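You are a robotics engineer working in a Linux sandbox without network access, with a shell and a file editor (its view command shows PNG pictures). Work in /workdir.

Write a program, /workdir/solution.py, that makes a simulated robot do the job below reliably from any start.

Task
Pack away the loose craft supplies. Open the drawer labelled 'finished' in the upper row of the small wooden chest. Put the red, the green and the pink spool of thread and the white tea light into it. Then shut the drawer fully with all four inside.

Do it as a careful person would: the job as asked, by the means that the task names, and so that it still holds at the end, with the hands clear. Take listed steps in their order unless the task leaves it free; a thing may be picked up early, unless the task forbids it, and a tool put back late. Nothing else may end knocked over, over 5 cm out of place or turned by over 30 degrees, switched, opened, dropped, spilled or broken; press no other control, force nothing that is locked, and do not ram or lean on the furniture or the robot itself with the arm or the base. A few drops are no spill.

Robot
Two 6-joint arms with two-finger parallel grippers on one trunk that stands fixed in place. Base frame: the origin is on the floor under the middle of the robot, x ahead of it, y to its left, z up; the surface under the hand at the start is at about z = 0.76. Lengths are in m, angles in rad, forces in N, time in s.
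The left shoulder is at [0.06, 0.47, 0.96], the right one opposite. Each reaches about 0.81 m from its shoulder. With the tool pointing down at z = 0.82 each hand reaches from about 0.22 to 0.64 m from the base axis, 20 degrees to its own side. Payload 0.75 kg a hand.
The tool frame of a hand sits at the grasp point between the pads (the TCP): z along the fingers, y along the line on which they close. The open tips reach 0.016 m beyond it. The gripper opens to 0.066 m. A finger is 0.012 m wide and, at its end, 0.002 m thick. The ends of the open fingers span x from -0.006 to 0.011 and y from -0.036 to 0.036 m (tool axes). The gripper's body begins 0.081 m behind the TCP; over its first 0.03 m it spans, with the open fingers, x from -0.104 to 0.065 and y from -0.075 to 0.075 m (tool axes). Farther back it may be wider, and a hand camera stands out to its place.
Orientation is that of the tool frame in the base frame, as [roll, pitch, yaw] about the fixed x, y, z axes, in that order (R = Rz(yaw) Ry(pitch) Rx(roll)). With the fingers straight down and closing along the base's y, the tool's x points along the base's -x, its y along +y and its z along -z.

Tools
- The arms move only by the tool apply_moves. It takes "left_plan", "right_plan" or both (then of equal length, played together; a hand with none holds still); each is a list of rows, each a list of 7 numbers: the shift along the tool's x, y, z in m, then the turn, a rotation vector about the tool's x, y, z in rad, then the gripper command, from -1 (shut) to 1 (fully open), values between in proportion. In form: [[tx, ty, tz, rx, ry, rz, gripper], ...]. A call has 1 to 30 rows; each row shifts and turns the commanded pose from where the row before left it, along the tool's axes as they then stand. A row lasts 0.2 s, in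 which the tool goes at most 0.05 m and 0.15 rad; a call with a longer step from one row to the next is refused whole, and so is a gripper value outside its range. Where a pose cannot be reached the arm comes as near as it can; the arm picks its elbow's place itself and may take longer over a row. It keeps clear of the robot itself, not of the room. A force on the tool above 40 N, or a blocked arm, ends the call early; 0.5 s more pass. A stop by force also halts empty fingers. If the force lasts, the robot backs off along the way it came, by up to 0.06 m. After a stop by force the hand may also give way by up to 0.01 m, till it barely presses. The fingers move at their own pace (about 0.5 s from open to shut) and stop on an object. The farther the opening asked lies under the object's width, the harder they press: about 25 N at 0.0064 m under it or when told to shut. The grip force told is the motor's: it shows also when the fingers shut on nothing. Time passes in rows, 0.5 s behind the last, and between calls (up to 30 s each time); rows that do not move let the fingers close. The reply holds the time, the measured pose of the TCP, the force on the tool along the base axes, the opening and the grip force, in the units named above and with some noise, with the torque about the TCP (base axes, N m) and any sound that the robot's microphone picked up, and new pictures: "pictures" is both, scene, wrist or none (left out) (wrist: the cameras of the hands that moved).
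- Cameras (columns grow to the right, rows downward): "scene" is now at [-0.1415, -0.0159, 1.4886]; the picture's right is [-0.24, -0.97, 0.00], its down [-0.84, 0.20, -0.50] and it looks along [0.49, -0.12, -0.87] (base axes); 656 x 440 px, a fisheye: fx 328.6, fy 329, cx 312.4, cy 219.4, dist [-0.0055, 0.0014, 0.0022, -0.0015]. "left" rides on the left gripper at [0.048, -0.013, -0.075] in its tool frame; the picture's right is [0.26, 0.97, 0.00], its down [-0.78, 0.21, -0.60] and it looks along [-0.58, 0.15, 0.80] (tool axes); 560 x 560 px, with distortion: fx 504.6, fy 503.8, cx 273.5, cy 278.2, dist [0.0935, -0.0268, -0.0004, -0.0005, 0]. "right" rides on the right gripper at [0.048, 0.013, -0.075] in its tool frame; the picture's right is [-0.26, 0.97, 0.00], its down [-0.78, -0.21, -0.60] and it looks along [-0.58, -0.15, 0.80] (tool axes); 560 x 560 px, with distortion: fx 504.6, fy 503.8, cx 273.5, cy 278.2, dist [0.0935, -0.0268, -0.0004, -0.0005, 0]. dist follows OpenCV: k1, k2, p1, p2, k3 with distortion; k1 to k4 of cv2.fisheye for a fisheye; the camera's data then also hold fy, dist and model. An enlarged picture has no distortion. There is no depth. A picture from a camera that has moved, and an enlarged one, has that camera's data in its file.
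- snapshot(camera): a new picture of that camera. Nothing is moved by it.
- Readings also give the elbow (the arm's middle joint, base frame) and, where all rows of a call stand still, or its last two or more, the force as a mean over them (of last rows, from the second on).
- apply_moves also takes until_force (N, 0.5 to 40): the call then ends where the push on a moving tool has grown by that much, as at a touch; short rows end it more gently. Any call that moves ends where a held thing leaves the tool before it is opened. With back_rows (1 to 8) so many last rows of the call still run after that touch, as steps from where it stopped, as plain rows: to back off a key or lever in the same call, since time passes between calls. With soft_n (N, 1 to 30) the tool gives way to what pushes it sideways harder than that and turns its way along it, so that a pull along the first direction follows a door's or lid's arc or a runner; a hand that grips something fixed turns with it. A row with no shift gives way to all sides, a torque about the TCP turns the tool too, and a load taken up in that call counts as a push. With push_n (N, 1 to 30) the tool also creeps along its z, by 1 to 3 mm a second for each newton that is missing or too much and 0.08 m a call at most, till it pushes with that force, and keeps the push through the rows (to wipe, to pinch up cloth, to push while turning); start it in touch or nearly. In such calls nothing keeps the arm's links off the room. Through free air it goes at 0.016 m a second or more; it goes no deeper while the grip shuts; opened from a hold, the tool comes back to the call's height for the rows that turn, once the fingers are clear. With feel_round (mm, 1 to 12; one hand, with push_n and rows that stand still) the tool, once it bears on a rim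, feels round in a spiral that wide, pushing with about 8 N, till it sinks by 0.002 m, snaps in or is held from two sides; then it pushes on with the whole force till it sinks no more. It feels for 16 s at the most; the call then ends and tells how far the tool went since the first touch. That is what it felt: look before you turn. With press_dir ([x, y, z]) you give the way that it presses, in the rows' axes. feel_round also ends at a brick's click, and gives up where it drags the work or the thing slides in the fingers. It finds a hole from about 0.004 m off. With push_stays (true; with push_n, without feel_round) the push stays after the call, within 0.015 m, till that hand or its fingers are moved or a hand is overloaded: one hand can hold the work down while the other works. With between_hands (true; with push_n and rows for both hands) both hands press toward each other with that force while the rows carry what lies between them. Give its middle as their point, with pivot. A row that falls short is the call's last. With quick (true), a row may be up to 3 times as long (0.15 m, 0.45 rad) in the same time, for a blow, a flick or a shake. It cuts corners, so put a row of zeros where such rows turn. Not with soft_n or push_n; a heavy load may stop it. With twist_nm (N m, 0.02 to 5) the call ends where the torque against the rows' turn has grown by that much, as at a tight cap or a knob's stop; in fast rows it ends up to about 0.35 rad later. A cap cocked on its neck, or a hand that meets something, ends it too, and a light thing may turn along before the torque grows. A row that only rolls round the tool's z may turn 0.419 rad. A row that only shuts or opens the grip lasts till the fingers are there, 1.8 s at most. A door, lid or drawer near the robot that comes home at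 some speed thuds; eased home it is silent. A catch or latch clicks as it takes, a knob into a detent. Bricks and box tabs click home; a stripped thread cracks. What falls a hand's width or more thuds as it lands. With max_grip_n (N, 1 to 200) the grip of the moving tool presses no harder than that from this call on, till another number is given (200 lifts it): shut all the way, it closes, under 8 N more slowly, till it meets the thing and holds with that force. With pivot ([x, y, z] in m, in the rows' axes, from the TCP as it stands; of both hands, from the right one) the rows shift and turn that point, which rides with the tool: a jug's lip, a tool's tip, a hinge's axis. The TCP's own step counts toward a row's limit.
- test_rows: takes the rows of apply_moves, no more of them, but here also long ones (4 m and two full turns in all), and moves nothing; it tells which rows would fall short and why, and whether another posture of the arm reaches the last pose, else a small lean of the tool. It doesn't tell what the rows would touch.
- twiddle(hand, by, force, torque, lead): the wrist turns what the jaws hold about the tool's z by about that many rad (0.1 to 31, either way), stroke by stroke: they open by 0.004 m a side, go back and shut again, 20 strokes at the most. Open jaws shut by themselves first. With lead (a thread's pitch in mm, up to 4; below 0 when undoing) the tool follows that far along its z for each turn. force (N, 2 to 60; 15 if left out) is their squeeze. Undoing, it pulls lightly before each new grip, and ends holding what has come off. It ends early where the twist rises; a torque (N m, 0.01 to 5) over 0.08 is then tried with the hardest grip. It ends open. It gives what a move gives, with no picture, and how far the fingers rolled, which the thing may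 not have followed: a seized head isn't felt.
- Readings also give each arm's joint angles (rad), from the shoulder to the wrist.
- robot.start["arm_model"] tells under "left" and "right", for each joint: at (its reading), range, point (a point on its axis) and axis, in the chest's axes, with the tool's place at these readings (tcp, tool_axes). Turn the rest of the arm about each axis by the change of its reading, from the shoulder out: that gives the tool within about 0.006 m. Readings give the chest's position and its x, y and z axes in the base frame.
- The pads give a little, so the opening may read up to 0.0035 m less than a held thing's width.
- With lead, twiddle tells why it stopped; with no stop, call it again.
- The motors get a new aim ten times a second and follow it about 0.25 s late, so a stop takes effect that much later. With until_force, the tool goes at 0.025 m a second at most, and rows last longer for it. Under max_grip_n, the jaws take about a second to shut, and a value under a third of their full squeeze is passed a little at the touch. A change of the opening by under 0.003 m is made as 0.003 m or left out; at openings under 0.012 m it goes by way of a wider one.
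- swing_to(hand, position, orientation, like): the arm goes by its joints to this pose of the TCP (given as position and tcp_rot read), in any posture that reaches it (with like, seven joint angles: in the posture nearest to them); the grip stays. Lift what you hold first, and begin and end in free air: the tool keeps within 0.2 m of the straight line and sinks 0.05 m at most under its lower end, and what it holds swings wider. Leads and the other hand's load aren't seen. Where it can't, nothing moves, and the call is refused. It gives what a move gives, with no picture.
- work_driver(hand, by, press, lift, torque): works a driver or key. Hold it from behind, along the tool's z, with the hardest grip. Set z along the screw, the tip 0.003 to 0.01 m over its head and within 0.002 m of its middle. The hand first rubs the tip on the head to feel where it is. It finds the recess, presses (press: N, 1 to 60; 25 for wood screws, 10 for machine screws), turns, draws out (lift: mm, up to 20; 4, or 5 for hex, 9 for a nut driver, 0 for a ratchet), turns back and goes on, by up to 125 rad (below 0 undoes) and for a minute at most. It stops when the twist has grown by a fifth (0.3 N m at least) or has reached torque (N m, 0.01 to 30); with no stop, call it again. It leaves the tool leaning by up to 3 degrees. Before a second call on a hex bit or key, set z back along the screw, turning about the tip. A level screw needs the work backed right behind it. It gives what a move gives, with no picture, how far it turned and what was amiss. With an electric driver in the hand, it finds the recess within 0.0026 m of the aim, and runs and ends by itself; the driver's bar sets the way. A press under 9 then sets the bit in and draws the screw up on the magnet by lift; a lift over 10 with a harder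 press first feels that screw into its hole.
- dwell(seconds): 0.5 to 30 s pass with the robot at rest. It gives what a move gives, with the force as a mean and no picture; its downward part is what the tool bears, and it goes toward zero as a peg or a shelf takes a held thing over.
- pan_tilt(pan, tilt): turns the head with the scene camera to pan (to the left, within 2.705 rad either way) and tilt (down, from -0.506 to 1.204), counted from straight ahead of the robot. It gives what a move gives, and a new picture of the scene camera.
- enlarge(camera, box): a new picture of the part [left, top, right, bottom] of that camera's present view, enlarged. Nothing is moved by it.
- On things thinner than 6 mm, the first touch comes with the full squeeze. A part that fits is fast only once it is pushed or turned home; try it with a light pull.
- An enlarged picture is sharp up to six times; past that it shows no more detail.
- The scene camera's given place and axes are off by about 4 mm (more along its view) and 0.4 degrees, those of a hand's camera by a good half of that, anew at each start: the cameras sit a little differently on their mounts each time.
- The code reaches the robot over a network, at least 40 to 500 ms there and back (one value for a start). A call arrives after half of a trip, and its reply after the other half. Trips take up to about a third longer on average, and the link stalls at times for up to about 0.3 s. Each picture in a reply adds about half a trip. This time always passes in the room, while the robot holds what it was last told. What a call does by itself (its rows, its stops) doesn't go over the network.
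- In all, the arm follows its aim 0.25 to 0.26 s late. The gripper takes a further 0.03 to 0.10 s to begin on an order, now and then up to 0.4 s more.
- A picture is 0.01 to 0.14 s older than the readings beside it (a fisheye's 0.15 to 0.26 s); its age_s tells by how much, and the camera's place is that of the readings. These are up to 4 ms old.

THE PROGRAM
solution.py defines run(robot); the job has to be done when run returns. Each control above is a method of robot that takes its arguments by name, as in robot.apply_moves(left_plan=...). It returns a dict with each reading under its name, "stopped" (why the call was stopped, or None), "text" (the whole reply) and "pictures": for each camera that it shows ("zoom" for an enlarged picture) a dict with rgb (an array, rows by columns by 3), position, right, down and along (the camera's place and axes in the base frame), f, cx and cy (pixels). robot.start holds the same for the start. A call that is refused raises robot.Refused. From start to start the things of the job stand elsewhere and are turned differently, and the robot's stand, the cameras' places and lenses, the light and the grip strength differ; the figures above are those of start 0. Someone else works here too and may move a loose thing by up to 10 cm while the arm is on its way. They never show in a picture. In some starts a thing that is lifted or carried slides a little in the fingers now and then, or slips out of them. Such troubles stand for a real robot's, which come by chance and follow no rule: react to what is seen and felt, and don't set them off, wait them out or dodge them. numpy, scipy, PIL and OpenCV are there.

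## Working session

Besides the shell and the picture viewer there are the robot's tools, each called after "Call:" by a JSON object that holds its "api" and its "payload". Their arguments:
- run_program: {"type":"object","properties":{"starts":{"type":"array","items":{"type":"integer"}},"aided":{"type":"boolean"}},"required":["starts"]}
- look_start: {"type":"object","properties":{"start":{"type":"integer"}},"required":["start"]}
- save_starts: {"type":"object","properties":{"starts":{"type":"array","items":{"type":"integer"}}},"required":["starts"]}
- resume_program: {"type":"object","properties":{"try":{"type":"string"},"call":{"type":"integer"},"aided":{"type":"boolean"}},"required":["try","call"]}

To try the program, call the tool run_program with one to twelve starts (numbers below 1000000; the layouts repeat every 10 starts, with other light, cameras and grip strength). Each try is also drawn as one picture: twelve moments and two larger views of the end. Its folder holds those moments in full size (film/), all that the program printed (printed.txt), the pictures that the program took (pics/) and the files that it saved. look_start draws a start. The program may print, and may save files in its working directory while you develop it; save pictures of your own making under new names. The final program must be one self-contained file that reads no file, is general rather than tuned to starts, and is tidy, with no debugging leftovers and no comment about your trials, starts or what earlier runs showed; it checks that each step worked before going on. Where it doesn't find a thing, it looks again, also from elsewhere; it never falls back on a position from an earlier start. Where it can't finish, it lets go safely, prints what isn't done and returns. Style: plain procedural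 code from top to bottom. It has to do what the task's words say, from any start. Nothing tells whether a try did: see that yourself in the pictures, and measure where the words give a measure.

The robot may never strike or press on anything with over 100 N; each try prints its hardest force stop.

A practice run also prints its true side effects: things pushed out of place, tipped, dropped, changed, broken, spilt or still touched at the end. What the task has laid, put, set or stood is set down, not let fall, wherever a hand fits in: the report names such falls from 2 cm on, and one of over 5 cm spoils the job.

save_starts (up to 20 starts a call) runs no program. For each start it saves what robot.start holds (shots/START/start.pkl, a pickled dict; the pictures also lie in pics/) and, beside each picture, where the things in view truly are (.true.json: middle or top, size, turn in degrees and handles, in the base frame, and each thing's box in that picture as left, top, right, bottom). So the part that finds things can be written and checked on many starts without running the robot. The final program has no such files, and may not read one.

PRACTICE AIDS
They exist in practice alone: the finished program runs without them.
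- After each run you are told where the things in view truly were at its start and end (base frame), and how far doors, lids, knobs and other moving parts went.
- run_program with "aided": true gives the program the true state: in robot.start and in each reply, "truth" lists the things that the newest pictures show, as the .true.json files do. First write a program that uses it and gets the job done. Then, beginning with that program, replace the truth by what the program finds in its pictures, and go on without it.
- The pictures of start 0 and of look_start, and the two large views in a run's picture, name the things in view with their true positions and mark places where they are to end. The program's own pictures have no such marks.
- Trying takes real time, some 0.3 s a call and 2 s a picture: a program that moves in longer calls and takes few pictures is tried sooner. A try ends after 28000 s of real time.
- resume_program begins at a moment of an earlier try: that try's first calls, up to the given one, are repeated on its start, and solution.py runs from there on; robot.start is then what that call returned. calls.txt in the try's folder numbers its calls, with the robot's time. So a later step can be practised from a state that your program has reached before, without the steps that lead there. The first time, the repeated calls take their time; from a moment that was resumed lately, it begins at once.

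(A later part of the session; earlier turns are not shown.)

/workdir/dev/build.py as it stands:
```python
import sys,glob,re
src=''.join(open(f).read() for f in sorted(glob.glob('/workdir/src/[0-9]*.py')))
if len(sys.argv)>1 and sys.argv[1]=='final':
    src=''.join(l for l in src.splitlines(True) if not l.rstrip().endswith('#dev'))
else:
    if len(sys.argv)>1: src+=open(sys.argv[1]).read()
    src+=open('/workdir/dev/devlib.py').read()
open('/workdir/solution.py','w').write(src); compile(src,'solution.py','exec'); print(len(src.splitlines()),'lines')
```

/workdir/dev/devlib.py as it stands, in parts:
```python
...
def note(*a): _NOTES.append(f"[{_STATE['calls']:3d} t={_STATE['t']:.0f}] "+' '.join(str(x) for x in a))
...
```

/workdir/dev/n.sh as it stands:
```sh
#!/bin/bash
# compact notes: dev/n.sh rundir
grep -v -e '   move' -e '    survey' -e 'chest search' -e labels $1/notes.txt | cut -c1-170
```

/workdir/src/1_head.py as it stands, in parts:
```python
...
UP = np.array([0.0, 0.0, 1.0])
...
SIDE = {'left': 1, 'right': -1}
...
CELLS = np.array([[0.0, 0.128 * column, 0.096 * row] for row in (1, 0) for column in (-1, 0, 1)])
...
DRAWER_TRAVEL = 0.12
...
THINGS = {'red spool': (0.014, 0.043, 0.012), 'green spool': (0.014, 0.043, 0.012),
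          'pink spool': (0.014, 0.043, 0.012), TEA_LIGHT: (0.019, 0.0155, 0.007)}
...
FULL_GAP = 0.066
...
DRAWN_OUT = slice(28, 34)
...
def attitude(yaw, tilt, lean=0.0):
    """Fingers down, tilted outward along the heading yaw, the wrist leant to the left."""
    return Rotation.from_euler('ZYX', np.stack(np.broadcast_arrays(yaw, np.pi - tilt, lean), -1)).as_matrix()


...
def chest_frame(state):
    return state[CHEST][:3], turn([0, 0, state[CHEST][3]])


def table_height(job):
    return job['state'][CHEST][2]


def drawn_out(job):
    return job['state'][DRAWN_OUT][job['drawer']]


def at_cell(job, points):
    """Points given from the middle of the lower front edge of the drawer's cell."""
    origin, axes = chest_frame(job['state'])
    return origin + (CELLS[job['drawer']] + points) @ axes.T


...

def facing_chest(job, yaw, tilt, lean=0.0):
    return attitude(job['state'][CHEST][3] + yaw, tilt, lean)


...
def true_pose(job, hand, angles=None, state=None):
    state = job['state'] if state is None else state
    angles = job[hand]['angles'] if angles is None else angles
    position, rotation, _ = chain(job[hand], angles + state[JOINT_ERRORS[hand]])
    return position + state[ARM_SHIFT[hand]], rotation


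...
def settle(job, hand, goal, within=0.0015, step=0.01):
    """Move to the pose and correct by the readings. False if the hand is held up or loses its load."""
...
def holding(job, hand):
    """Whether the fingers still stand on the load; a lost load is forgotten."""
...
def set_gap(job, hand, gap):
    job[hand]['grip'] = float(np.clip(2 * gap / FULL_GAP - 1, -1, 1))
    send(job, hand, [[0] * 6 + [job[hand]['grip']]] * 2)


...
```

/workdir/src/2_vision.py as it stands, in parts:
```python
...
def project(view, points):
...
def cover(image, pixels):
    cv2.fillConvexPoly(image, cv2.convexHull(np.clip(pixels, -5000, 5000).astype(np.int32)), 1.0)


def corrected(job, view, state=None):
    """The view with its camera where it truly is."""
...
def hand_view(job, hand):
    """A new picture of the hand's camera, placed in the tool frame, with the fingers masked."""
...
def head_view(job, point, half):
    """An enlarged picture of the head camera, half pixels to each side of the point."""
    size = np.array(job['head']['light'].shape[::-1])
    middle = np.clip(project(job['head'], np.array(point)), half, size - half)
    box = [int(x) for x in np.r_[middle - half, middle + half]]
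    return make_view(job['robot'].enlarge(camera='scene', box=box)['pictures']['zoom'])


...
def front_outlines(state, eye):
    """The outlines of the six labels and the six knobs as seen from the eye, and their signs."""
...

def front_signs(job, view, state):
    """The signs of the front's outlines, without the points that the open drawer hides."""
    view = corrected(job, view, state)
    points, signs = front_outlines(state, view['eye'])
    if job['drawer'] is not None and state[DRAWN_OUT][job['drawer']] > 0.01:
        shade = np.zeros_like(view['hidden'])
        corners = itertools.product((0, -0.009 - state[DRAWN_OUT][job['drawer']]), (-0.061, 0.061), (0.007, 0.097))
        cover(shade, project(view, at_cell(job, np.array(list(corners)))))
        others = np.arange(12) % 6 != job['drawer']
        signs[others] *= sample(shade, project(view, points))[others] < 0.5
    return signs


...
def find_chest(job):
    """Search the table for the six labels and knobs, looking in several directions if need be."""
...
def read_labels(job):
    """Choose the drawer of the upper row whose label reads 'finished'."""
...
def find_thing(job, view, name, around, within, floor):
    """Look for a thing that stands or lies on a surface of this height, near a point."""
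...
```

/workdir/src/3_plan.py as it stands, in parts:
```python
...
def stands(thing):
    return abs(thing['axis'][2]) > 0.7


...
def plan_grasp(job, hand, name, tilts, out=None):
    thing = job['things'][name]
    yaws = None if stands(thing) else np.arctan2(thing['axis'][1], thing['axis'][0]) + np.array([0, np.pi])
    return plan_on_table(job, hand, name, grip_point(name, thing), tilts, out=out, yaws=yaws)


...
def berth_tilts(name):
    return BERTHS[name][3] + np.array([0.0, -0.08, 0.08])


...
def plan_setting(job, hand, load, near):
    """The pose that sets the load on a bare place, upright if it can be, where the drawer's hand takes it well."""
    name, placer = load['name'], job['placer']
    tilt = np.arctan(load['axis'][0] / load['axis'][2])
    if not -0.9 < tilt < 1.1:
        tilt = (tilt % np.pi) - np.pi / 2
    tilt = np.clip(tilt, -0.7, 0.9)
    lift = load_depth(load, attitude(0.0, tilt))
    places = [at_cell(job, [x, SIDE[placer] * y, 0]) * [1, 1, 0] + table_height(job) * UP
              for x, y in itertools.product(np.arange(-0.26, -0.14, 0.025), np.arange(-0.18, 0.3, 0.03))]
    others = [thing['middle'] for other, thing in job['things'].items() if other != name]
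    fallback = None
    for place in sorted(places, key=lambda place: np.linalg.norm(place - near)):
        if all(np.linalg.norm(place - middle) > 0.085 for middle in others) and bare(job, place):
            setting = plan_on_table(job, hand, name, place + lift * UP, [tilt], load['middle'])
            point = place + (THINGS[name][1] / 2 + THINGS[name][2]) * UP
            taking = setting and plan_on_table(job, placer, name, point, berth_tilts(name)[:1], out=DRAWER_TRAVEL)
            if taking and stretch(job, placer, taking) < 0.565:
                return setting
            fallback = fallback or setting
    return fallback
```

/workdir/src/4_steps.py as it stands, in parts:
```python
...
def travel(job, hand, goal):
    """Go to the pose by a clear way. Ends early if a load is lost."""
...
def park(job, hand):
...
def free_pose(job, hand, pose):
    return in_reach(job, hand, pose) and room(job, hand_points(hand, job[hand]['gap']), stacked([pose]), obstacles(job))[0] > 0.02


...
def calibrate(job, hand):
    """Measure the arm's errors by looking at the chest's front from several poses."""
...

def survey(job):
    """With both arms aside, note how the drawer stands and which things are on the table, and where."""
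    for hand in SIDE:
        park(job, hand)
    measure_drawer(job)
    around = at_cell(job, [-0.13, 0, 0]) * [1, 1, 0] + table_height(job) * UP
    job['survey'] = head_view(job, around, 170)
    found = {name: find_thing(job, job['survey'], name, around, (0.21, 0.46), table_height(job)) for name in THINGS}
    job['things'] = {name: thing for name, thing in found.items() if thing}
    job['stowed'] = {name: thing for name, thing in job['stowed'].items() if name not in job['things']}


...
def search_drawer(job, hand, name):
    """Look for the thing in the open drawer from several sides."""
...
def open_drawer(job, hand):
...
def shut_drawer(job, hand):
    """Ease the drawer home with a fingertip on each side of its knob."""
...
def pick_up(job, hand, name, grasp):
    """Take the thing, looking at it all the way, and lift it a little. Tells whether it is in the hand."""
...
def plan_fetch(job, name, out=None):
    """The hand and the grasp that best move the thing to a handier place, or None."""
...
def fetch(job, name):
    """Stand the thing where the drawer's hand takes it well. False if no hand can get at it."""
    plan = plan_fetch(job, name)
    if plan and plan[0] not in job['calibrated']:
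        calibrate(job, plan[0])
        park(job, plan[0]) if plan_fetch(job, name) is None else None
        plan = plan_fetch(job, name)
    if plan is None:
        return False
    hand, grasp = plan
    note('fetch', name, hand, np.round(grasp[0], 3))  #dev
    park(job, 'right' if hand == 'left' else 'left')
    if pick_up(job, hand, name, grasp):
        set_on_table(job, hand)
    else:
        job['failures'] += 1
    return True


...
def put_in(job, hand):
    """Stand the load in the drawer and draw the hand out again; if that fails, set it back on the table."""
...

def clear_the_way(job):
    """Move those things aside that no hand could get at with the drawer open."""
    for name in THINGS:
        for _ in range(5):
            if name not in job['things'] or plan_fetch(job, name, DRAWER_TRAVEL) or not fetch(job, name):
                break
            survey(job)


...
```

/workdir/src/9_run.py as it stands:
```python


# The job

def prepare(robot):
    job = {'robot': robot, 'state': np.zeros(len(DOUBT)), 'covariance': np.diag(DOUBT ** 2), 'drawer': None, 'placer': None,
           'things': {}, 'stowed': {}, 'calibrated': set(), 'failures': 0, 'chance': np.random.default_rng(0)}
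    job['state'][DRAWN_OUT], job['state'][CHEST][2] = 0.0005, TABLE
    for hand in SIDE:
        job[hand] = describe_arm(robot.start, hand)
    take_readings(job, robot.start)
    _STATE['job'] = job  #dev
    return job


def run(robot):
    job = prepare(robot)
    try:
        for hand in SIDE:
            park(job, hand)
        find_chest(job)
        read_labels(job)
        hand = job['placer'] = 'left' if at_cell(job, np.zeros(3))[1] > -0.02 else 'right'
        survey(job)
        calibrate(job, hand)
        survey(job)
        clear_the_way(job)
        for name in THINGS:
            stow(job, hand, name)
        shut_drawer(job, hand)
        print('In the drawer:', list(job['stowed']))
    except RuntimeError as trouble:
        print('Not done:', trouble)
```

```bash
cd /workdir && ls runs/011_start1 && dev/n.sh runs/011_start1 | cut -c1-200 | head -150
```

```text
calls.txt
film
film.png
log.pkl
moves.pkl
notes.txt
pics
printed.txt
solution.py
[  4 t=6] front None 250 0.88 look [0. 0. 0. 0. 0. 0.] out [ 0.6  1.   1.2  0.2  0.  -0. ]
[  8 t=6] front None 243 0.86 look [0. 0. 0. 0. 0. 0.] out [ 0.5  1.   1.3  0.1 -0.  -0.1]
[ 12 t=19] mount [-1.6 -0.  -1.1] 0.9183673469387755
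[ 12 t=19] front left 178 0.91 look [-0.1  0.   0.   0.   0.  -0. ] out [ 0.6  1.1  1.3  0.1 -0.  -0.1]
[ 14 t=22] front left 181 0.94 look [-0.8 -0.4  0.2 -0.1  0.   0.1] out [ 0.6  1.1  1.4  0.  -0.1 -0.1]
[ 16 t=27] front left 190 0.93 look [ 0.7 -0.4 -0.1 -0.1  0.   0.2] out [ 0.6  1.   1.4  0.1 -0.  -0.1]
[ 18 t=30] front left 122 0.9 look [ 0.1  0.1 -0.2 -0.4 -0.5  0.3] out [ 0.6  1.   1.3  0.2  0.  -0.1]
[ 18 t=30] calibrated left 4 [-0.5 -0.3  0.2  2.7 -0.4  4.3] [ 0.   1.3 -0.3]
[ 20 t=36] front None 243 0.86 look [0. 0. 0. 0. 0. 0.] out [ 0.6  1.   1.3  0.2  0.  -0.1]
[ 24 t=47] front left 90 0.95 look [ 0.8  0.2  0.4 -0.8  0.2 -0. ] out [ 0.7  1.   1.3  0.2 -0.  -0.1]
[ 28 t=52] front left 60 0.86 look [ 0.2  0.1  0.2 -0.1  0.6 -0.6] out [ 0.8  1.1  1.3  0.1 -0.  -0.1]
[ 37 t=71] front left 111 0.77 look [ 1.3 -0.9  0.2  0.1 -0.1 -1.2] out [120.3   1.1   1.4   0.   -0.1  -0.1]
[ 39 t=77] front None 210 0.89 look [0. 0. 0. 0. 0. 0.] out [120.    1.1   1.4   0.   -0.1  -0.1]
[ 43 t=86] mount [ 2.5  1.3 -3.9] 0.96
[ 43 t=86] front right 98 0.96 look [-0. -0. -0. -0. -0. -0.] out [120.1   1.1   1.4   0.   -0.1  -0.1]
[ 45 t=90] front right 95 0.92 look [ 0.4 -0.3  0.  -0.1  0.1  0.3] out [120.1   1.1   1.4   0.   -0.1  -0.1]
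[ 47 t=94] front right 120 0.81 look [-0.6  0.   0.1 -0.2 -0.4 -0.2] out [120.1   1.1   1.5  -0.   -0.1  -0.1]
[ 49 t=98] front right 82 0.95 look [-0.2  0.6  0.  -1.   0.1 -0.6] out [119.9   1.1   1.4   0.   -0.1  -0. ]
[ 49 t=98] calibrated right 4 [-0.2  0.3 -0.5 -0.2  0.5 -0.5] [-2.2 -0.5 -1.4]
[ 49 t=98] fetch red spool right [ 0.471 -0.146  0.802]
[ 52 t=105]   match red s [ 0.4734 -0.1419  0.7812] az1.00 36 1.00 (9 0.25)
[ 55 t=109]   match red s [ 0.473  -0.1423  0.7823] az1.00 36 1.00 (10 0.28)
[ 57 t=112]   match red s [ 0.4727 -0.1424  0.7829] az1.00 36 1.00 (15 0.42)
[ 60 t=118] load False [ 9.3 -0.  18.3] [ 1.3  0.  -2.8] swing -0.02 33 1.0 0.0251
[ 62 t=121] load False [ 9.3 -0.  18.3] [ 0.8  0.1 -1.3] swing -0.01 33 1.0 0.0249
[ 66 t=127] touch [1.4 1.4 1.8]
[ 71 t=139] front None 210 0.89 look [0. 0. 0. 0. 0. 0.] out [119.9   1.1   1.4   0.   -0.1  -0. ]
[ 75 t=150]   match red s [ 0.3745 -0.1285  0.7813] az1.00 36 1.00 (15 0.42)
[ 77 t=153]   match red s [ 0.3721 -0.1273  0.7823] az1.00 36 1.00 (13 0.36)
[ 80 t=157]   match red s [ 0.3725 -0.126   0.7823] az1.00 36 1.00 (19 0.53)
[ 83 t=163] load False [11.9 -0.  15.3] [-1.2 -0.1 -1.4] swing -0.03 31 1.0 0.0244
[ 83 t=163]   way red s [ 0.127 -0.006  0.     0.084  0.844  0.132] [ 0.09 -0.    0.07  0.08  0.57  0.13] [17 16 15 13 12 11 11  7  7]
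[ 87 t=172] load True [11.9 -0.  15.3] [-1.2 -0.4 -3.6] swing -0.07 31 1.0 0.0244
[ 87 t=172] reached 0 of 9
[ 87 t=172]   way red s [ 0.127 -0.005  0.     0.017  0.812  0.071] [ 0.09 -0.    0.07  0.01  0.56  0.04] [17 16 15 13 12 11 11  8  6]
[ 92 t=178] load False [10.7 -0.  11.8] [ 0.  -0.9 -0.6] swing -0.01 30 0.97 0.0244
[103 t=192] load False [10.7 -0.  11.8] [-0.3 -0.2  3. ] swing 0.04 29 0.94 0.0244
[104 t=194] reached 9 of 9
[106 t=197] touch [ 0.1 -0.5  2.7]
[113 t=207]   match red s [0.5673 0.0472 0.8922] az1.00 36 1.00 (14 0.39)
[113 t=207] in drawer [('red s', [0.131, -0.007, 0.036], 1.0)]
[118 t=218] front None 211 0.89 look [0. 0. 0. 0. 0. 0.] out [118.7   1.1   1.5   0.   -0.1   0. ]
[119 t=218] fetch green spool right [ 0.454 -0.092  0.802]
[122 t=227]   match green [ 0.4547 -0.0898  0.7809] az1.00 36 1.00 (12 0.33)
[125 t=232]   match green [ 0.4538 -0.0907  0.7816] az1.00 36 1.00 (11 0.31)
[127 t=235]   match green [ 0.4547 -0.0898  0.7823] az1.00 36 1.00 (13 0.36)
[130 t=241] load False [ 7.7  0.  19.1] [ 1.5 -0.  -1.7] swing -0.02 32 1.0 0.0251
[132 t=244] load False [ 7.7  0.  19.1] [ 1.7 -0.2 -1.2] swing -0.02 33 1.0 0.0251
[134 t=247] touch [-0.  -0.4  0.5]
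[139 t=259] front None 211 0.89 look [0. 0. 0. 0. 0. 0.] out [118.7   1.    1.5   0.   -0.1   0. ]
[143 t=269]   match green [ 0.3969 -0.0989  0.7801] az1.00 36 1.00 (11 0.31)
[147 t=274]   match green [ 0.3947 -0.098   0.7811] az1.00 36 1.00 (11 0.31)
[149 t=278]   match green [ 0.395  -0.0983  0.7822] az1.00 36 1.00 (14 0.39)
[152 t=284] load False [ 6.3 -0.  18. ] [ 0.2  0.2 -0.9] swing -0.01 28 1.0 0.0244
[152 t=284]   way green [ 0.097  0.004  0.    -0.008  0.453  0.063] [0.09 0.01 0.07 0.06 0.47 0.05] [17 16 15 14 12 11  7]
[157 t=294] load False [ 6.3 -0.  18. ] [ 0.8 -0.1 -1.8] swing -0.02 28 0.97 0.0244
[164 t=303] load False [ 6.3 -0.  18. ] [ 0.2  0.  -0.6] swing -0.01 28 0.97 0.0244
[165 t=305] reached 7 of 7
[167 t=308] touch [-1.6 -2.8 -2.6]
[172 t=315]   match red s [0.5692 0.0467 0.8916] az1.00 18 0.56 (12 0.33)
[172 t=315]   match green [0.5339 0.058  0.8927] az1.00 26 1.00 (9 0.53)
[172 t=315] in drawer [('green', [0.097, 0.003, 0.037], 1.0)]
[177 t=325] front None 212 0.89 look [0. 0. 0. 0. 0. 0.] out [118.4   1.1   1.5   0.   -0.1   0. ]
[181 t=335] front left 113 0.76 look [ 0.9 -0.6  0.5  0.3  1.1 -1.2] out [118.5   1.1   1.5   0.   -0.1   0. ]
[187 t=344] front left 90 0.82 look [-0.2 -1.2  0.3 -0.   0.6 -0. ] out [118.4   1.1   1.4   0.1  -0.1  -0. ]
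[194 t=360] front left 88 0.95 look [ 0.3 -0.1  0.1 -0.   0.  -0. ] out [ 0.4  1.1  1.5  0.1 -0.1 -0. ]
[196 t=367] front None 246 0.86 look [0. 0. 0. 0. 0. 0.] out [ 0.   1.1  1.5  0.1 -0.1 -0. ]
[198 t=367] front None 242 0.85 look [0. 0. 0. 0. 0. 0.] out [ 0.   1.1  1.5  0.  -0.1 -0. ]
[202 t=378] front left 90 0.94 look [ 0.5  0.4  0.1 -0.5 -0.  -0.8] out [ 0.1  1.1  1.5  0.  -0.1 -0. ]
[206 t=385] front left 58 0.83 look [ 0.1 -0.2  0.   0.4  0.5  0.2] out [ 0.1  1.1  1.5  0.  -0.1 -0. ]
[214 t=402] front left 118 0.79 look [ 0.3 -0.8  0.4  0.1  0.1 -0.1] out [120.4   1.1   1.5   0.   -0.1  -0. ]
[216 t=408] front None 213 0.9 look [0. 0. 0. 0. 0. 0.] out [119.9   1.1   1.5   0.   -0.1  -0. ]
[217 t=408] fetch pink spool left [0.506 0.233 0.801]
[220 t=417]   match pink  [0.5103 0.2314 0.7818] az1.00 35 0.97 (17 0.47)
[223 t=422]   match pink  [0.5114 0.2311 0.7825] az1.00 35 0.97 (8 0.22)
[225 t=425]   match pink  [0.5105 0.2319 0.7828] az1.00 36 1.00 (22 0.61)
[228 t=432] load False [12.  -0.  14.5] [ 0.8  0.2 -2. ] swing -0.04 31 0.94 0.0244
[231 t=439] load False [12.  -0.  14.5] [ 1.1  0.4 -1.9] swing -0.03 33 1.0 0.0244
[234 t=444] touch [ 3.5 -0.1  1.1]
[239 t=454] front None 214 0.9 look [0. 0. 0. 0. 0. 0.] out [119.9   1.1   1.5   0.   -0.1  -0. ]
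[243 t=462]   match pink  [0.4007 0.2368 0.7816] az1.00 36 1.00 (12 0.33)
[246 t=467]   match pink  [0.4002 0.2371 0.7821] az1.00 36 1.00 (10 0.28)
[248 t=470]   match pink  [0.4006 0.2369 0.7822] az1.00 36 1.00 (14 0.39)
[251 t=476] load False [ 8.9  0.  17.7] [-0.5 -0.2 -1.5] swing -0.02 30 1.0 0.0246
[251 t=476]   way pink  [ 0.08  -0.031  0.    -1.317  0.513 -0.106] [ 0.08 -0.02  0.07 -1.33  0.51 -0.17] [17 16 15 14 12 11  7]
[255 t=486] load False [ 8.9  0.  17.7] [-0.7  0.2 -1.3] swing -0.01 30 1.0 0.0246
[263 t=495] load False [ 8.9  0.  17.7] [-1.1 -0.   0.9] swing 0.0 28 0.9 0.0246
[265 t=498] reached 7 of 7
[267 t=500] touch [-0.5 -0.3  0.2]
[272 t=507]   match red s [0.5643 0.047  0.8922] az1.00 12 0.71 (10 0.38)
[272 t=507]   match pink  [0.5148 0.0245 0.8949] az1.00 21 1.00 (8 0.23)
[272 t=507] in drawer [('pink ', [0.08, -0.03, 0.039], 1.0)]
[277 t=517] front None 213 0.9 look [0. 0. 0. 0. 0. 0.] out [119.8   1.1   1.5   0.   -0.1  -0. ]
[281 t=527] front left 111 0.8 look [ 0.7 -1.  -0.1  0.5  0.6 -0.4] out [119.9   1.1   1.5   0.   -0.1  -0. ]
[285 t=535] front left 88 0.81 look [-0.  -1.1  0.3  0.3  0.3  0.1] out [119.8   1.1   1.5   0.   -0.1  -0. ]
[291 t=550] front left 87 0.95 look [-0.  -0.1 -0.1 -0.1 -0.2  0.2] out [ 0.2  1.1  1.5  0.  -0.1 -0. ]
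[293 t=557] front None 246 0.86 look [0. 0. 0. 0. 0. 0.] out [ 0.   1.1  1.5  0.  -0.1 -0. ]
[295 t=557] front None 244 0.86 look [0. 0. 0. 0. 0. 0.] out [ 0.   1.1  1.5  0.  -0.1 -0. ]
[299 t=568] front left 89 0.94 look [-0.1 -0.3  0.1  0.4  0.2  0.6] out [ 0.1  1.1  1.5  0.  -0.1 -0. ]
[304 t=576] front left 66 0.88 look [ 0.2  0.5 -0.   0.1  0.  -2. ] out [ 0.1  1.1  1.5  0.  -0.1 -0.1]
[314 t=595] front left 116 0.8 look [ 0.8 -0.4  0.2  0.2 -0.1 -0.8] out [121.1   1.1   1.5  -0.   -0.1  -0.1]
[316 t=601] front None 209 0.89 look [0. 0. 0. 0. 0. 0.] out [120.    1.1   1.5  -0.   -0.1  -0. ]
[317 t=601] fetch white tea light left [0.403 0.075 0.782]
[320 t=611]   match white [0.4101 0.0708 0.7676] az1.00 44 1.00 (44 1.00)
[322 t=615]   match white [0.4102 0.0712 0.7679] az1.00 44 1.00 (44 1.00)
[324 t=618]   match white [0.411  0.0721 0.7683] az1.00 43 0.98 (43 0.98)
[327 t=624]   match white [0.0045 0.0007 0.0145] az-0.64 24 0.75 (21 0.84)
[327 t=624] load False [ 6.5  0.  11.3] [-2.   0.7  3.1] swing -0.01 24 0.75 0.0372
[331 t=633] load False [ 6.5  0.  11.3] [ 0.6  0.1 -0.7] swing -0.0 28 1.0 0.0374
[333 t=637] touch [-0.1 -1.6  0.1]
[338 t=648] front None 207 0.88 look [0. 0. 0. 0. 0. 0.] out [119.9   1.1   1.5  -0.   -0.1  -0. ]
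[342 t=657]   match white [0.3429 0.0929 0.7708] az1.00 44 1.00 (44 1.00)
[345 t=661]   match white [0.3435 0.0921 0.7697] az1.00 44 1.00 (44 1.00)
[347 t=664]   match white [0.3434 0.0911 0.7685] az1.00 44 1.00 (44 1.00)
[350 t=670] load False [ 6. -0. 16.] [-0.5  0.1 -0.2] swing -0.01 32 1.0 0.0374
[350 t=670]   way white [ 0.052  0.     0.    -0.001  0.201  0.015] [0.05 0.   0.07 0.01 0.22 0.08] [17 16 15 14 12 11  7]
[355 t=682] load False [ 6. -0. 16.] [-1.1 -0.3  0.7] swing -0.01 26 0.84 0.0374
[362 t=690] load False [ 6. -0. 16.] [-1.3  0.2  2.2] swing 0.0 29 0.88 0.0374
[366 t=695] reached 7 of 7
[367 t=697] touch [ 0.7 -0.5 -0.1]
[372 t=704]   match red s [0.5655 0.05   0.8906] az1.00 24 0.67 (12 0.33)
[372 t=704]   match white [0.4883 0.057  0.8787] az1.00 41 0.93 (15 1.00)
[372 t=704] in drawer [('white', [0.054, 0.0, 0.023], 1.0)]
[377 t=714] front None 212 0.9 look [0. 0. 0. 0. 0. 0.] out [119.8   1.1   1.5  -0.   -0.1  -0. ]
[381 t=724] front left 113 0.78 look [ 0.3 -0.7 -0.1  0.7  0.6  0. ] out [119.9   1.1   1.5  -0.   -0.1  -0. ]
[387 t=734] front left 84 0.77 look [-0.1 -0.7  0.3  0.2  0.1 -0.8] out [119.9   1.1   1.5  -0.   -0.1  -0.1]
[394 t=750] front left 87 0.95 look [ 0.2  0.2  0.   0.1  0.1 -0.7] out [ 0.7  1.1  1.5 -0.  -0.1 -0.1]
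[396 t=757] front None 253 0.89 look [0. 0. 0. 0. 0. 0.] out [-0.1  1.1  1.5 -0.  -0.1 -0.1]
[397 t=757] cpu 44.9
```

```bash
cd /workdir && grep -e '    survey' runs/011_start1/notes.txt | cut -c1-150 | sed -n 20,70p; cat runs/011_start1/printed.txt
```

```text
[140 t=259]     survey green [ 0.3961 -0.0968  0.7812] az1.00 35 0.97 (21 0.58)
[140 t=259]     survey pink  [0.5104 0.2327 0.7815] az1.00 36 1.00 (24 0.67)
[140 t=259]     survey white [0.408  0.0738 0.7675] az1.00 44 1.00 (26 0.59)
[178 t=325]     survey green [0.6353 0.0665 0.7744] az0.00 29 0.81 (23 0.64)
[178 t=325]     survey pink  [0.5104 0.2326 0.7814] az1.00 36 1.00 (25 0.69)
[178 t=325]     survey white [0.4079 0.0738 0.7675] az1.00 44 1.00 (28 0.64)
[197 t=367]     survey pink  [0.5103 0.2326 0.7816] az1.00 36 1.00 (23 0.64)
[197 t=367]     survey white [0.408  0.0738 0.7676] az1.00 44 1.00 (28 0.64)
[199 t=367]     survey pink  [0.5103 0.2326 0.7816] az1.00 36 1.00 (24 0.67)
[199 t=367]     survey white [0.408  0.0737 0.7677] az1.00 44 1.00 (29 0.66)
[217 t=408]     survey green [0.6441 0.0675 0.7845] az1.00 36 1.00 (28 0.78)
[217 t=408]     survey pink  [0.5102 0.2326 0.7816] az1.00 36 1.00 (24 0.67)
[217 t=408]     survey white [0.4079 0.0735 0.7677] az1.00 44 1.00 (25 0.57)
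[240 t=454]     survey green [0.644  0.0674 0.7845] az1.00 36 1.00 (28 0.78)
[240 t=454]     survey pink  [0.402  0.2384 0.7815] az1.00 36 1.00 (22 0.61)
[240 t=454]     survey white [0.4078 0.0736 0.7677] az1.00 44 1.00 (24 0.55)
[278 t=517]     survey green [0.643  0.0722 0.7843] az1.00 36 1.00 (28 0.78)
[278 t=517]     survey pink  [0.6299 0.0254 0.7739] az-0.00 32 0.89 (28 0.78)
[278 t=517]     survey white [0.4077 0.0735 0.7677] az1.00 44 1.00 (20 0.45)
[294 t=557]     survey white [0.4081 0.0735 0.7678] az1.00 44 1.00 (21 0.48)
[296 t=557]     survey white [0.4081 0.0736 0.7679] az1.00 44 1.00 (20 0.45)
[317 t=601]     survey green [0.6418 0.0733 0.7844] az1.00 36 1.00 (26 0.72)
[317 t=601]     survey pink  [0.6288 0.0272 0.7741] az-0.00 35 0.97 (32 0.89)
[317 t=601]     survey white [0.4078 0.0736 0.768 ] az1.00 44 1.00 (20 0.45)
[339 t=648]     survey green [0.6417 0.0731 0.7844] az1.00 36 1.00 (26 0.72)
[339 t=648]     survey pink  [0.6288 0.0269 0.7741] az-0.00 35 0.97 (32 0.89)
[339 t=648]     survey white [0.3444 0.091  0.768 ] az1.00 44 1.00 (20 0.45)
[378 t=714]     survey green [0.6418 0.0728 0.7844] az1.00 35 0.97 (28 0.78)
[378 t=714]     survey pink  [0.6285 0.0272 0.774 ] az-0.00 33 0.92 (29 0.81)
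[378 t=714]     survey white [0.5531 0.4249 0.7675] az1.00 22 0.50 (20 0.45)
[397 t=757]     survey white [ 0.6119 -0.1033  0.7675] az1.00 20 0.45 (20 0.45)
In the drawer: ['red spool', 'white tea light']
```

View /workdir/runs/011_start1/film.png

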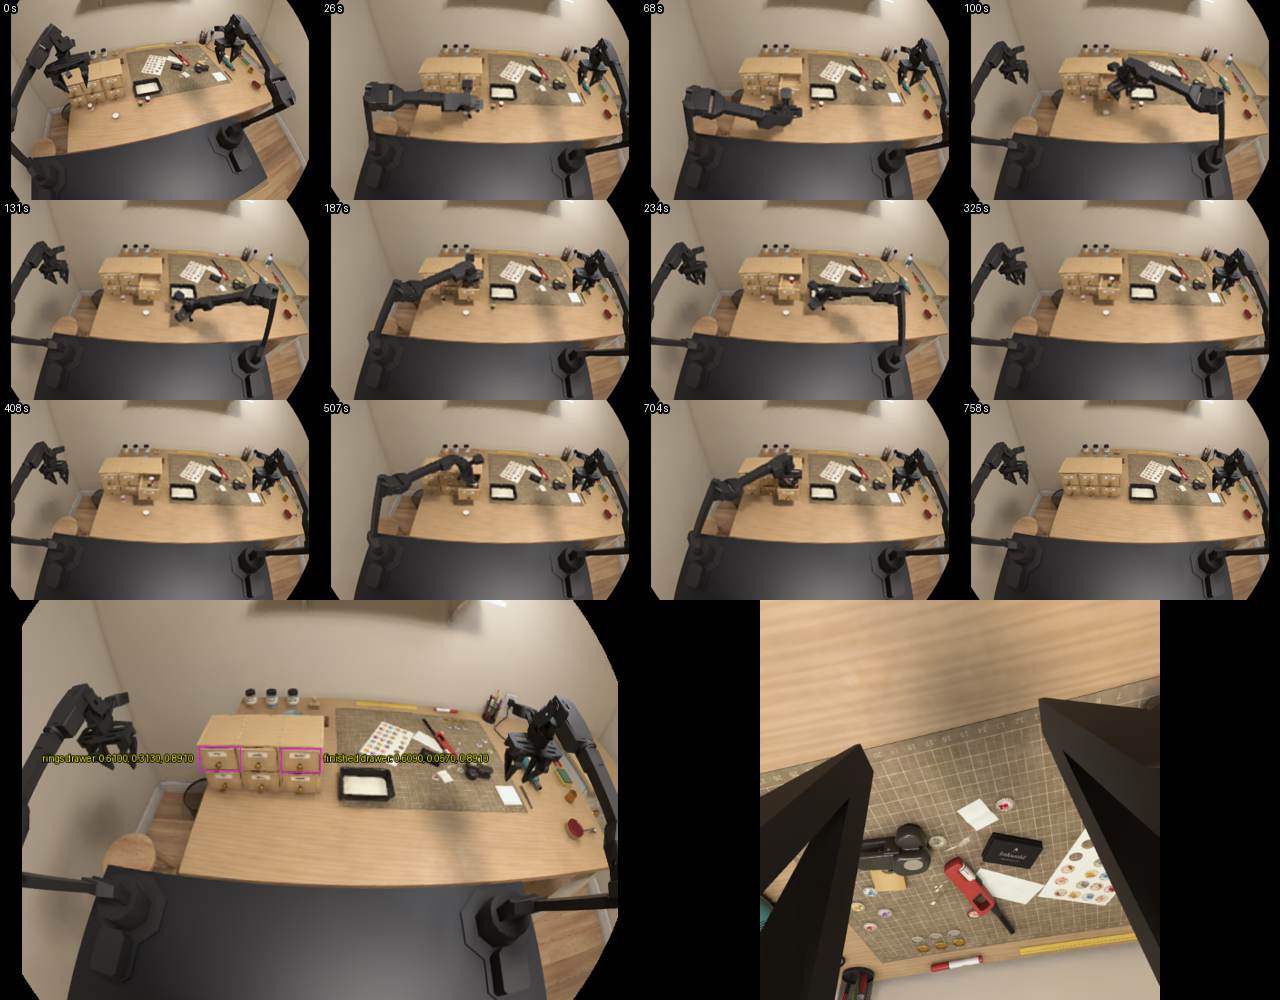

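```bash
cd /workdir; ls runs; cat runs/011_start1/calls.txt | head -5
```

```text
002_start0
003_start0
004_start21
004_start26
004_start33
004_start47
004_start58
007_start21
007_start47
008_start21
008_start47
009_start1
010_start1
011_start1
1 4.3 s apply_moves
2 5.8 s pan_tilt
3 6.2 s enlarge
4 8.9 s enlarge
5 9.4 s enlarge
```

```bash
cd /workdir && python3 - <<'EOF'
import re
p='src/2_vision.py'; s=open(p).read()
s=s.replace('''def front_signs(job, view, state):
    """The signs of the front's outlines, without the points that the open drawer hides."""
    view = corrected(job, view, state)
    points, signs = front_outlines(state, view['eye'])
    if job['drawer'] is not None and state[DRAWN_OUT][job['drawer']] > 0.01:
        shade = np.zeros_like(view['hidden'])
        corners = itertools.product((0, -0.009 - state[DRAWN_OUT][job['drawer']]), (-0.061, 0.061), (0.007, 0.097))
        cover(shade, project(view, at_cell(job, np.array(list(corners)))))
        others''','''def drawer_shade(job, view, out):
    """The part of the picture that the drawer fills when it stands out so far."""
    shade = np.zeros_like(view['hidden'])
    corners = itertools.product((0, -0.009 - out), (-0.061, 0.061), (0.007, 0.097))
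    cover(shade, project(view, at_cell(job, np.array(list(corners)))))
    return shade


def front_signs(job, view, state):
    """The signs of the front's outlines, without the points that the open drawer hides."""
    view = corrected(job, view, state)
    points, signs = front_outlines(state, view['eye'])
    if job['drawer'] is not None and state[DRAWN_OUT][job['drawer']] > 0.01:
        shade = drawer_shade(job, view, state[DRAWN_OUT][job['drawer']])
        others''')
s+='''

def find_on_table(job, view, name, around, within):
    """Look for a thing on the table, passing over the drawer and what is in it."""
    shade = drawer_shade(job, corrected(job, view), drawn_out(job))
    return find_thing(job, dict(view, hidden=view['hidden'] + shade), name, around, within, table_height(job))
'''
open(p,'w').write(s)

p='src/1_head.py'; s=open(p).read()
s=s.replace('''def facing_chest(''','''def on_table(job, x, y):
    """A point of the table, given from the middle of the front of the drawer's cell."""
    return at_cell(job, [x, y, -CELLS[job['drawer']][2]])


def facing_chest(''')
open(p,'w').write(s)

p='src/3_plan.py'; s=open(p).read()
s=s.replace('''    places = [at_cell(job, [x, SIDE[placer] * y, 0]) * [1, 1, 0] + table_height(job) * UP
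              for x, y in itertools.product(np.arange(-0.26, -0.14, 0.025), np.arange(-0.18, 0.3, 0.03))]''',
'''    places = [on_table(job, x, SIDE[placer] * y) for x in np.arange(-0.26, -0.14, 0.025) for y in np.arange(-0.18, 0.3, 0.03)]''')
open(p,'w').write(s)

p='src/4_steps.py'; s=open(p).read()
s=s.replace('''    around = at_cell(job, [-0.13, 0, 0]) * [1, 1, 0] + table_height(job) * UP
    job['survey'] = head_view(job, around, 170)
    found = {name: find_thing(job, job['survey'], name, around, (0.21, 0.46), table_height(job)) for name in THINGS}
    job['things'] = {name: thing for name, thing in found.items() if thing}
    job['stowed'] = {name: thing for name, thing in job['stowed'].items() if name not in job['things']}
''','''    around = on_table(job, -0.13, 0.02)
    job['survey'] = head_view(job, around, 180)
    found = {name: find_on_table(job, job['survey'], name, around, (0.21, 0.49)) for name in THINGS}
    job['things'] = {name: thing for name, thing in found.items() if thing}
    job['stowed'] = {name: thing for name, thing in job['stowed'].items() if name not in job['things']}


def search_table(job, name):
    """Look for the thing along the table with the hands' cameras."""
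    for hand, y in ((job['placer'], 0.0), ('left', 0.2), ('left', 0.4), ('right', -0.15), ('right', -0.35)):
        ready(job, hand)
        position = on_table(job, -0.25, y) + 0.17 * UP
        poses = [(position, attitude(yaw * SIDE[hand], tilt)) for tilt in (0.0, 0.15, 0.3) for yaw in (-0.2, -0.6)]
        pose = next((pose for pose in poses if free_pose(job, hand, pose)), None)
        if pose:
            travel(job, hand, pose)
            thing = find_on_table(job, hand_view(job, hand), name, on_table(job, -0.1, y), (0.24, 0.2))
            if thing:
                job['things'][name] = thing
                return True
    return False
''')
s=s.replace('''def survey(job):''','''def ready(job, hand):
    """Take the other arm aside, and measure this one if that has not been done."""
    park(job, 'right' if hand == 'left' else 'left')
    if hand not in job['calibrated']:
        calibrate(job, hand)


def survey(job):''')
s=s.replace('''    if plan and plan[0] not in job['calibrated']:
        calibrate(job, plan[0])
        park(job, plan[0]) if plan_fetch(job, name) is None else None
        plan = plan_fetch(job, name)
    if plan is None:
        return False
    hand, grasp = plan
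    note('fetch', name, hand, np.round(grasp[0], 3))  #dev
    park(job, 'right' if hand == 'left' else 'left')
''','''    while plan and plan[0] not in job['calibrated']:
        ready(job, plan[0])
        plan = plan_fetch(job, name)
    if plan is None:
        return False
    hand, grasp = plan
    note('fetch', name, hand, np.round(grasp[0], 3))  #dev
    ready(job, hand)
''')
i=s.index('def clear_the_way')
s=s[:i]+'''def in_the_way(job, name):
    """Whether the open drawer would hide the thing or keep the hands from it."""
    x, y, _ = (job['things'][name]['middle'] - on_table(job, 0, 0)) @ chest_frame(job['state'])[1]
    return x > -0.08 and abs(y) < 0.1 or plan_fetch(job, name, DRAWER_TRAVEL) is None


def clear_the_way(job):
    for name in THINGS:
        for _ in range(5):
            if name not in job['things'] or not in_the_way(job, name) or not fetch(job, name):
                break
            survey(job)


def stow(job, hand, name):
    """Get the thing into the drawer, from wherever it is found."""
    job['failures'], uncovered = 0, False
    for _ in range(12):
        open_drawer(job, hand)
        if name in job['stowed'] or name not in job['things'] and search_drawer(job, hand, name):
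            return
        if name not in job['things'] and not search_table(job, name):
            raise RuntimeError(f'the {name} was not found')
        grasp = stands(job['things'][name]) and plan_grasp(job, hand, name, berth_tilts(name))
        if grasp:
            ready(job, hand)
            if pick_up(job, hand, name, grasp):
                put_in(job, hand)
            job['failures'] += 0.5
        elif not fetch(job, name):
            if uncovered:
                raise RuntimeError(f'no hand can get at the {name}')
            shut_drawer(job, hand)
            clear_the_way(job)
            uncovered = True
        survey(job)
    if name not in job['stowed']:
        raise RuntimeError(f'the {name} could not be put into the drawer')


def let_go(job, hand):
    """Lower the load where it is till it bears on something, and open the hand."""
    for _ in range(30):
        position, rotation = true_pose(job, hand)
        if not holding(job, hand) or not settle(job, hand, (position - 0.012 * UP, rotation), 0.003):
            break
    job[hand]['load'] = None
    set_gap(job, hand, max(job[hand]['gap'], min(job[hand]['gap'] + 0.012, FULL_GAP)))
'''
open(p,'w').write(s)

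p='src/9_run.py'; s=open(p).read()
i=s.index('def run(')
s=s[:i]+'''def do_job(job):
    for hand in SIDE:
        park(job, hand)
    find_chest(job)
    read_labels(job)
    hand = job['placer'] = 'left' if at_cell(job, np.zeros(3))[1] > -0.02 else 'right'
    survey(job)
    calibrate(job, hand)
    survey(job)
    clear_the_way(job)
    for name in 2 * list(THINGS):
        stow(job, hand, name)
    shut_drawer(job, hand)
    if job['things']:
        raise RuntimeError('something is still on the table')


def run(robot):
    job = prepare(robot)
    try:
        do_job(job)
        print('Done: the three spools and the tea light are in the drawer, and it is shut.')
    except (RuntimeError, robot.Refused) as trouble:
        print(f'Stopped: {trouble}.')
        for hand in SIDE:
            let_go(job, hand)
        print('Not in the drawer:', ', '.join(name for name in THINGS if name not in job['stowed']) or 'nothing')
        if job['drawer'] is not None and drawn_out(job) > 0.0012:
            print('The drawer is not shut.')
'''
open(p,'w').write(s)
EOF
python3 dev/build.py
```

```text
1414 lines
```

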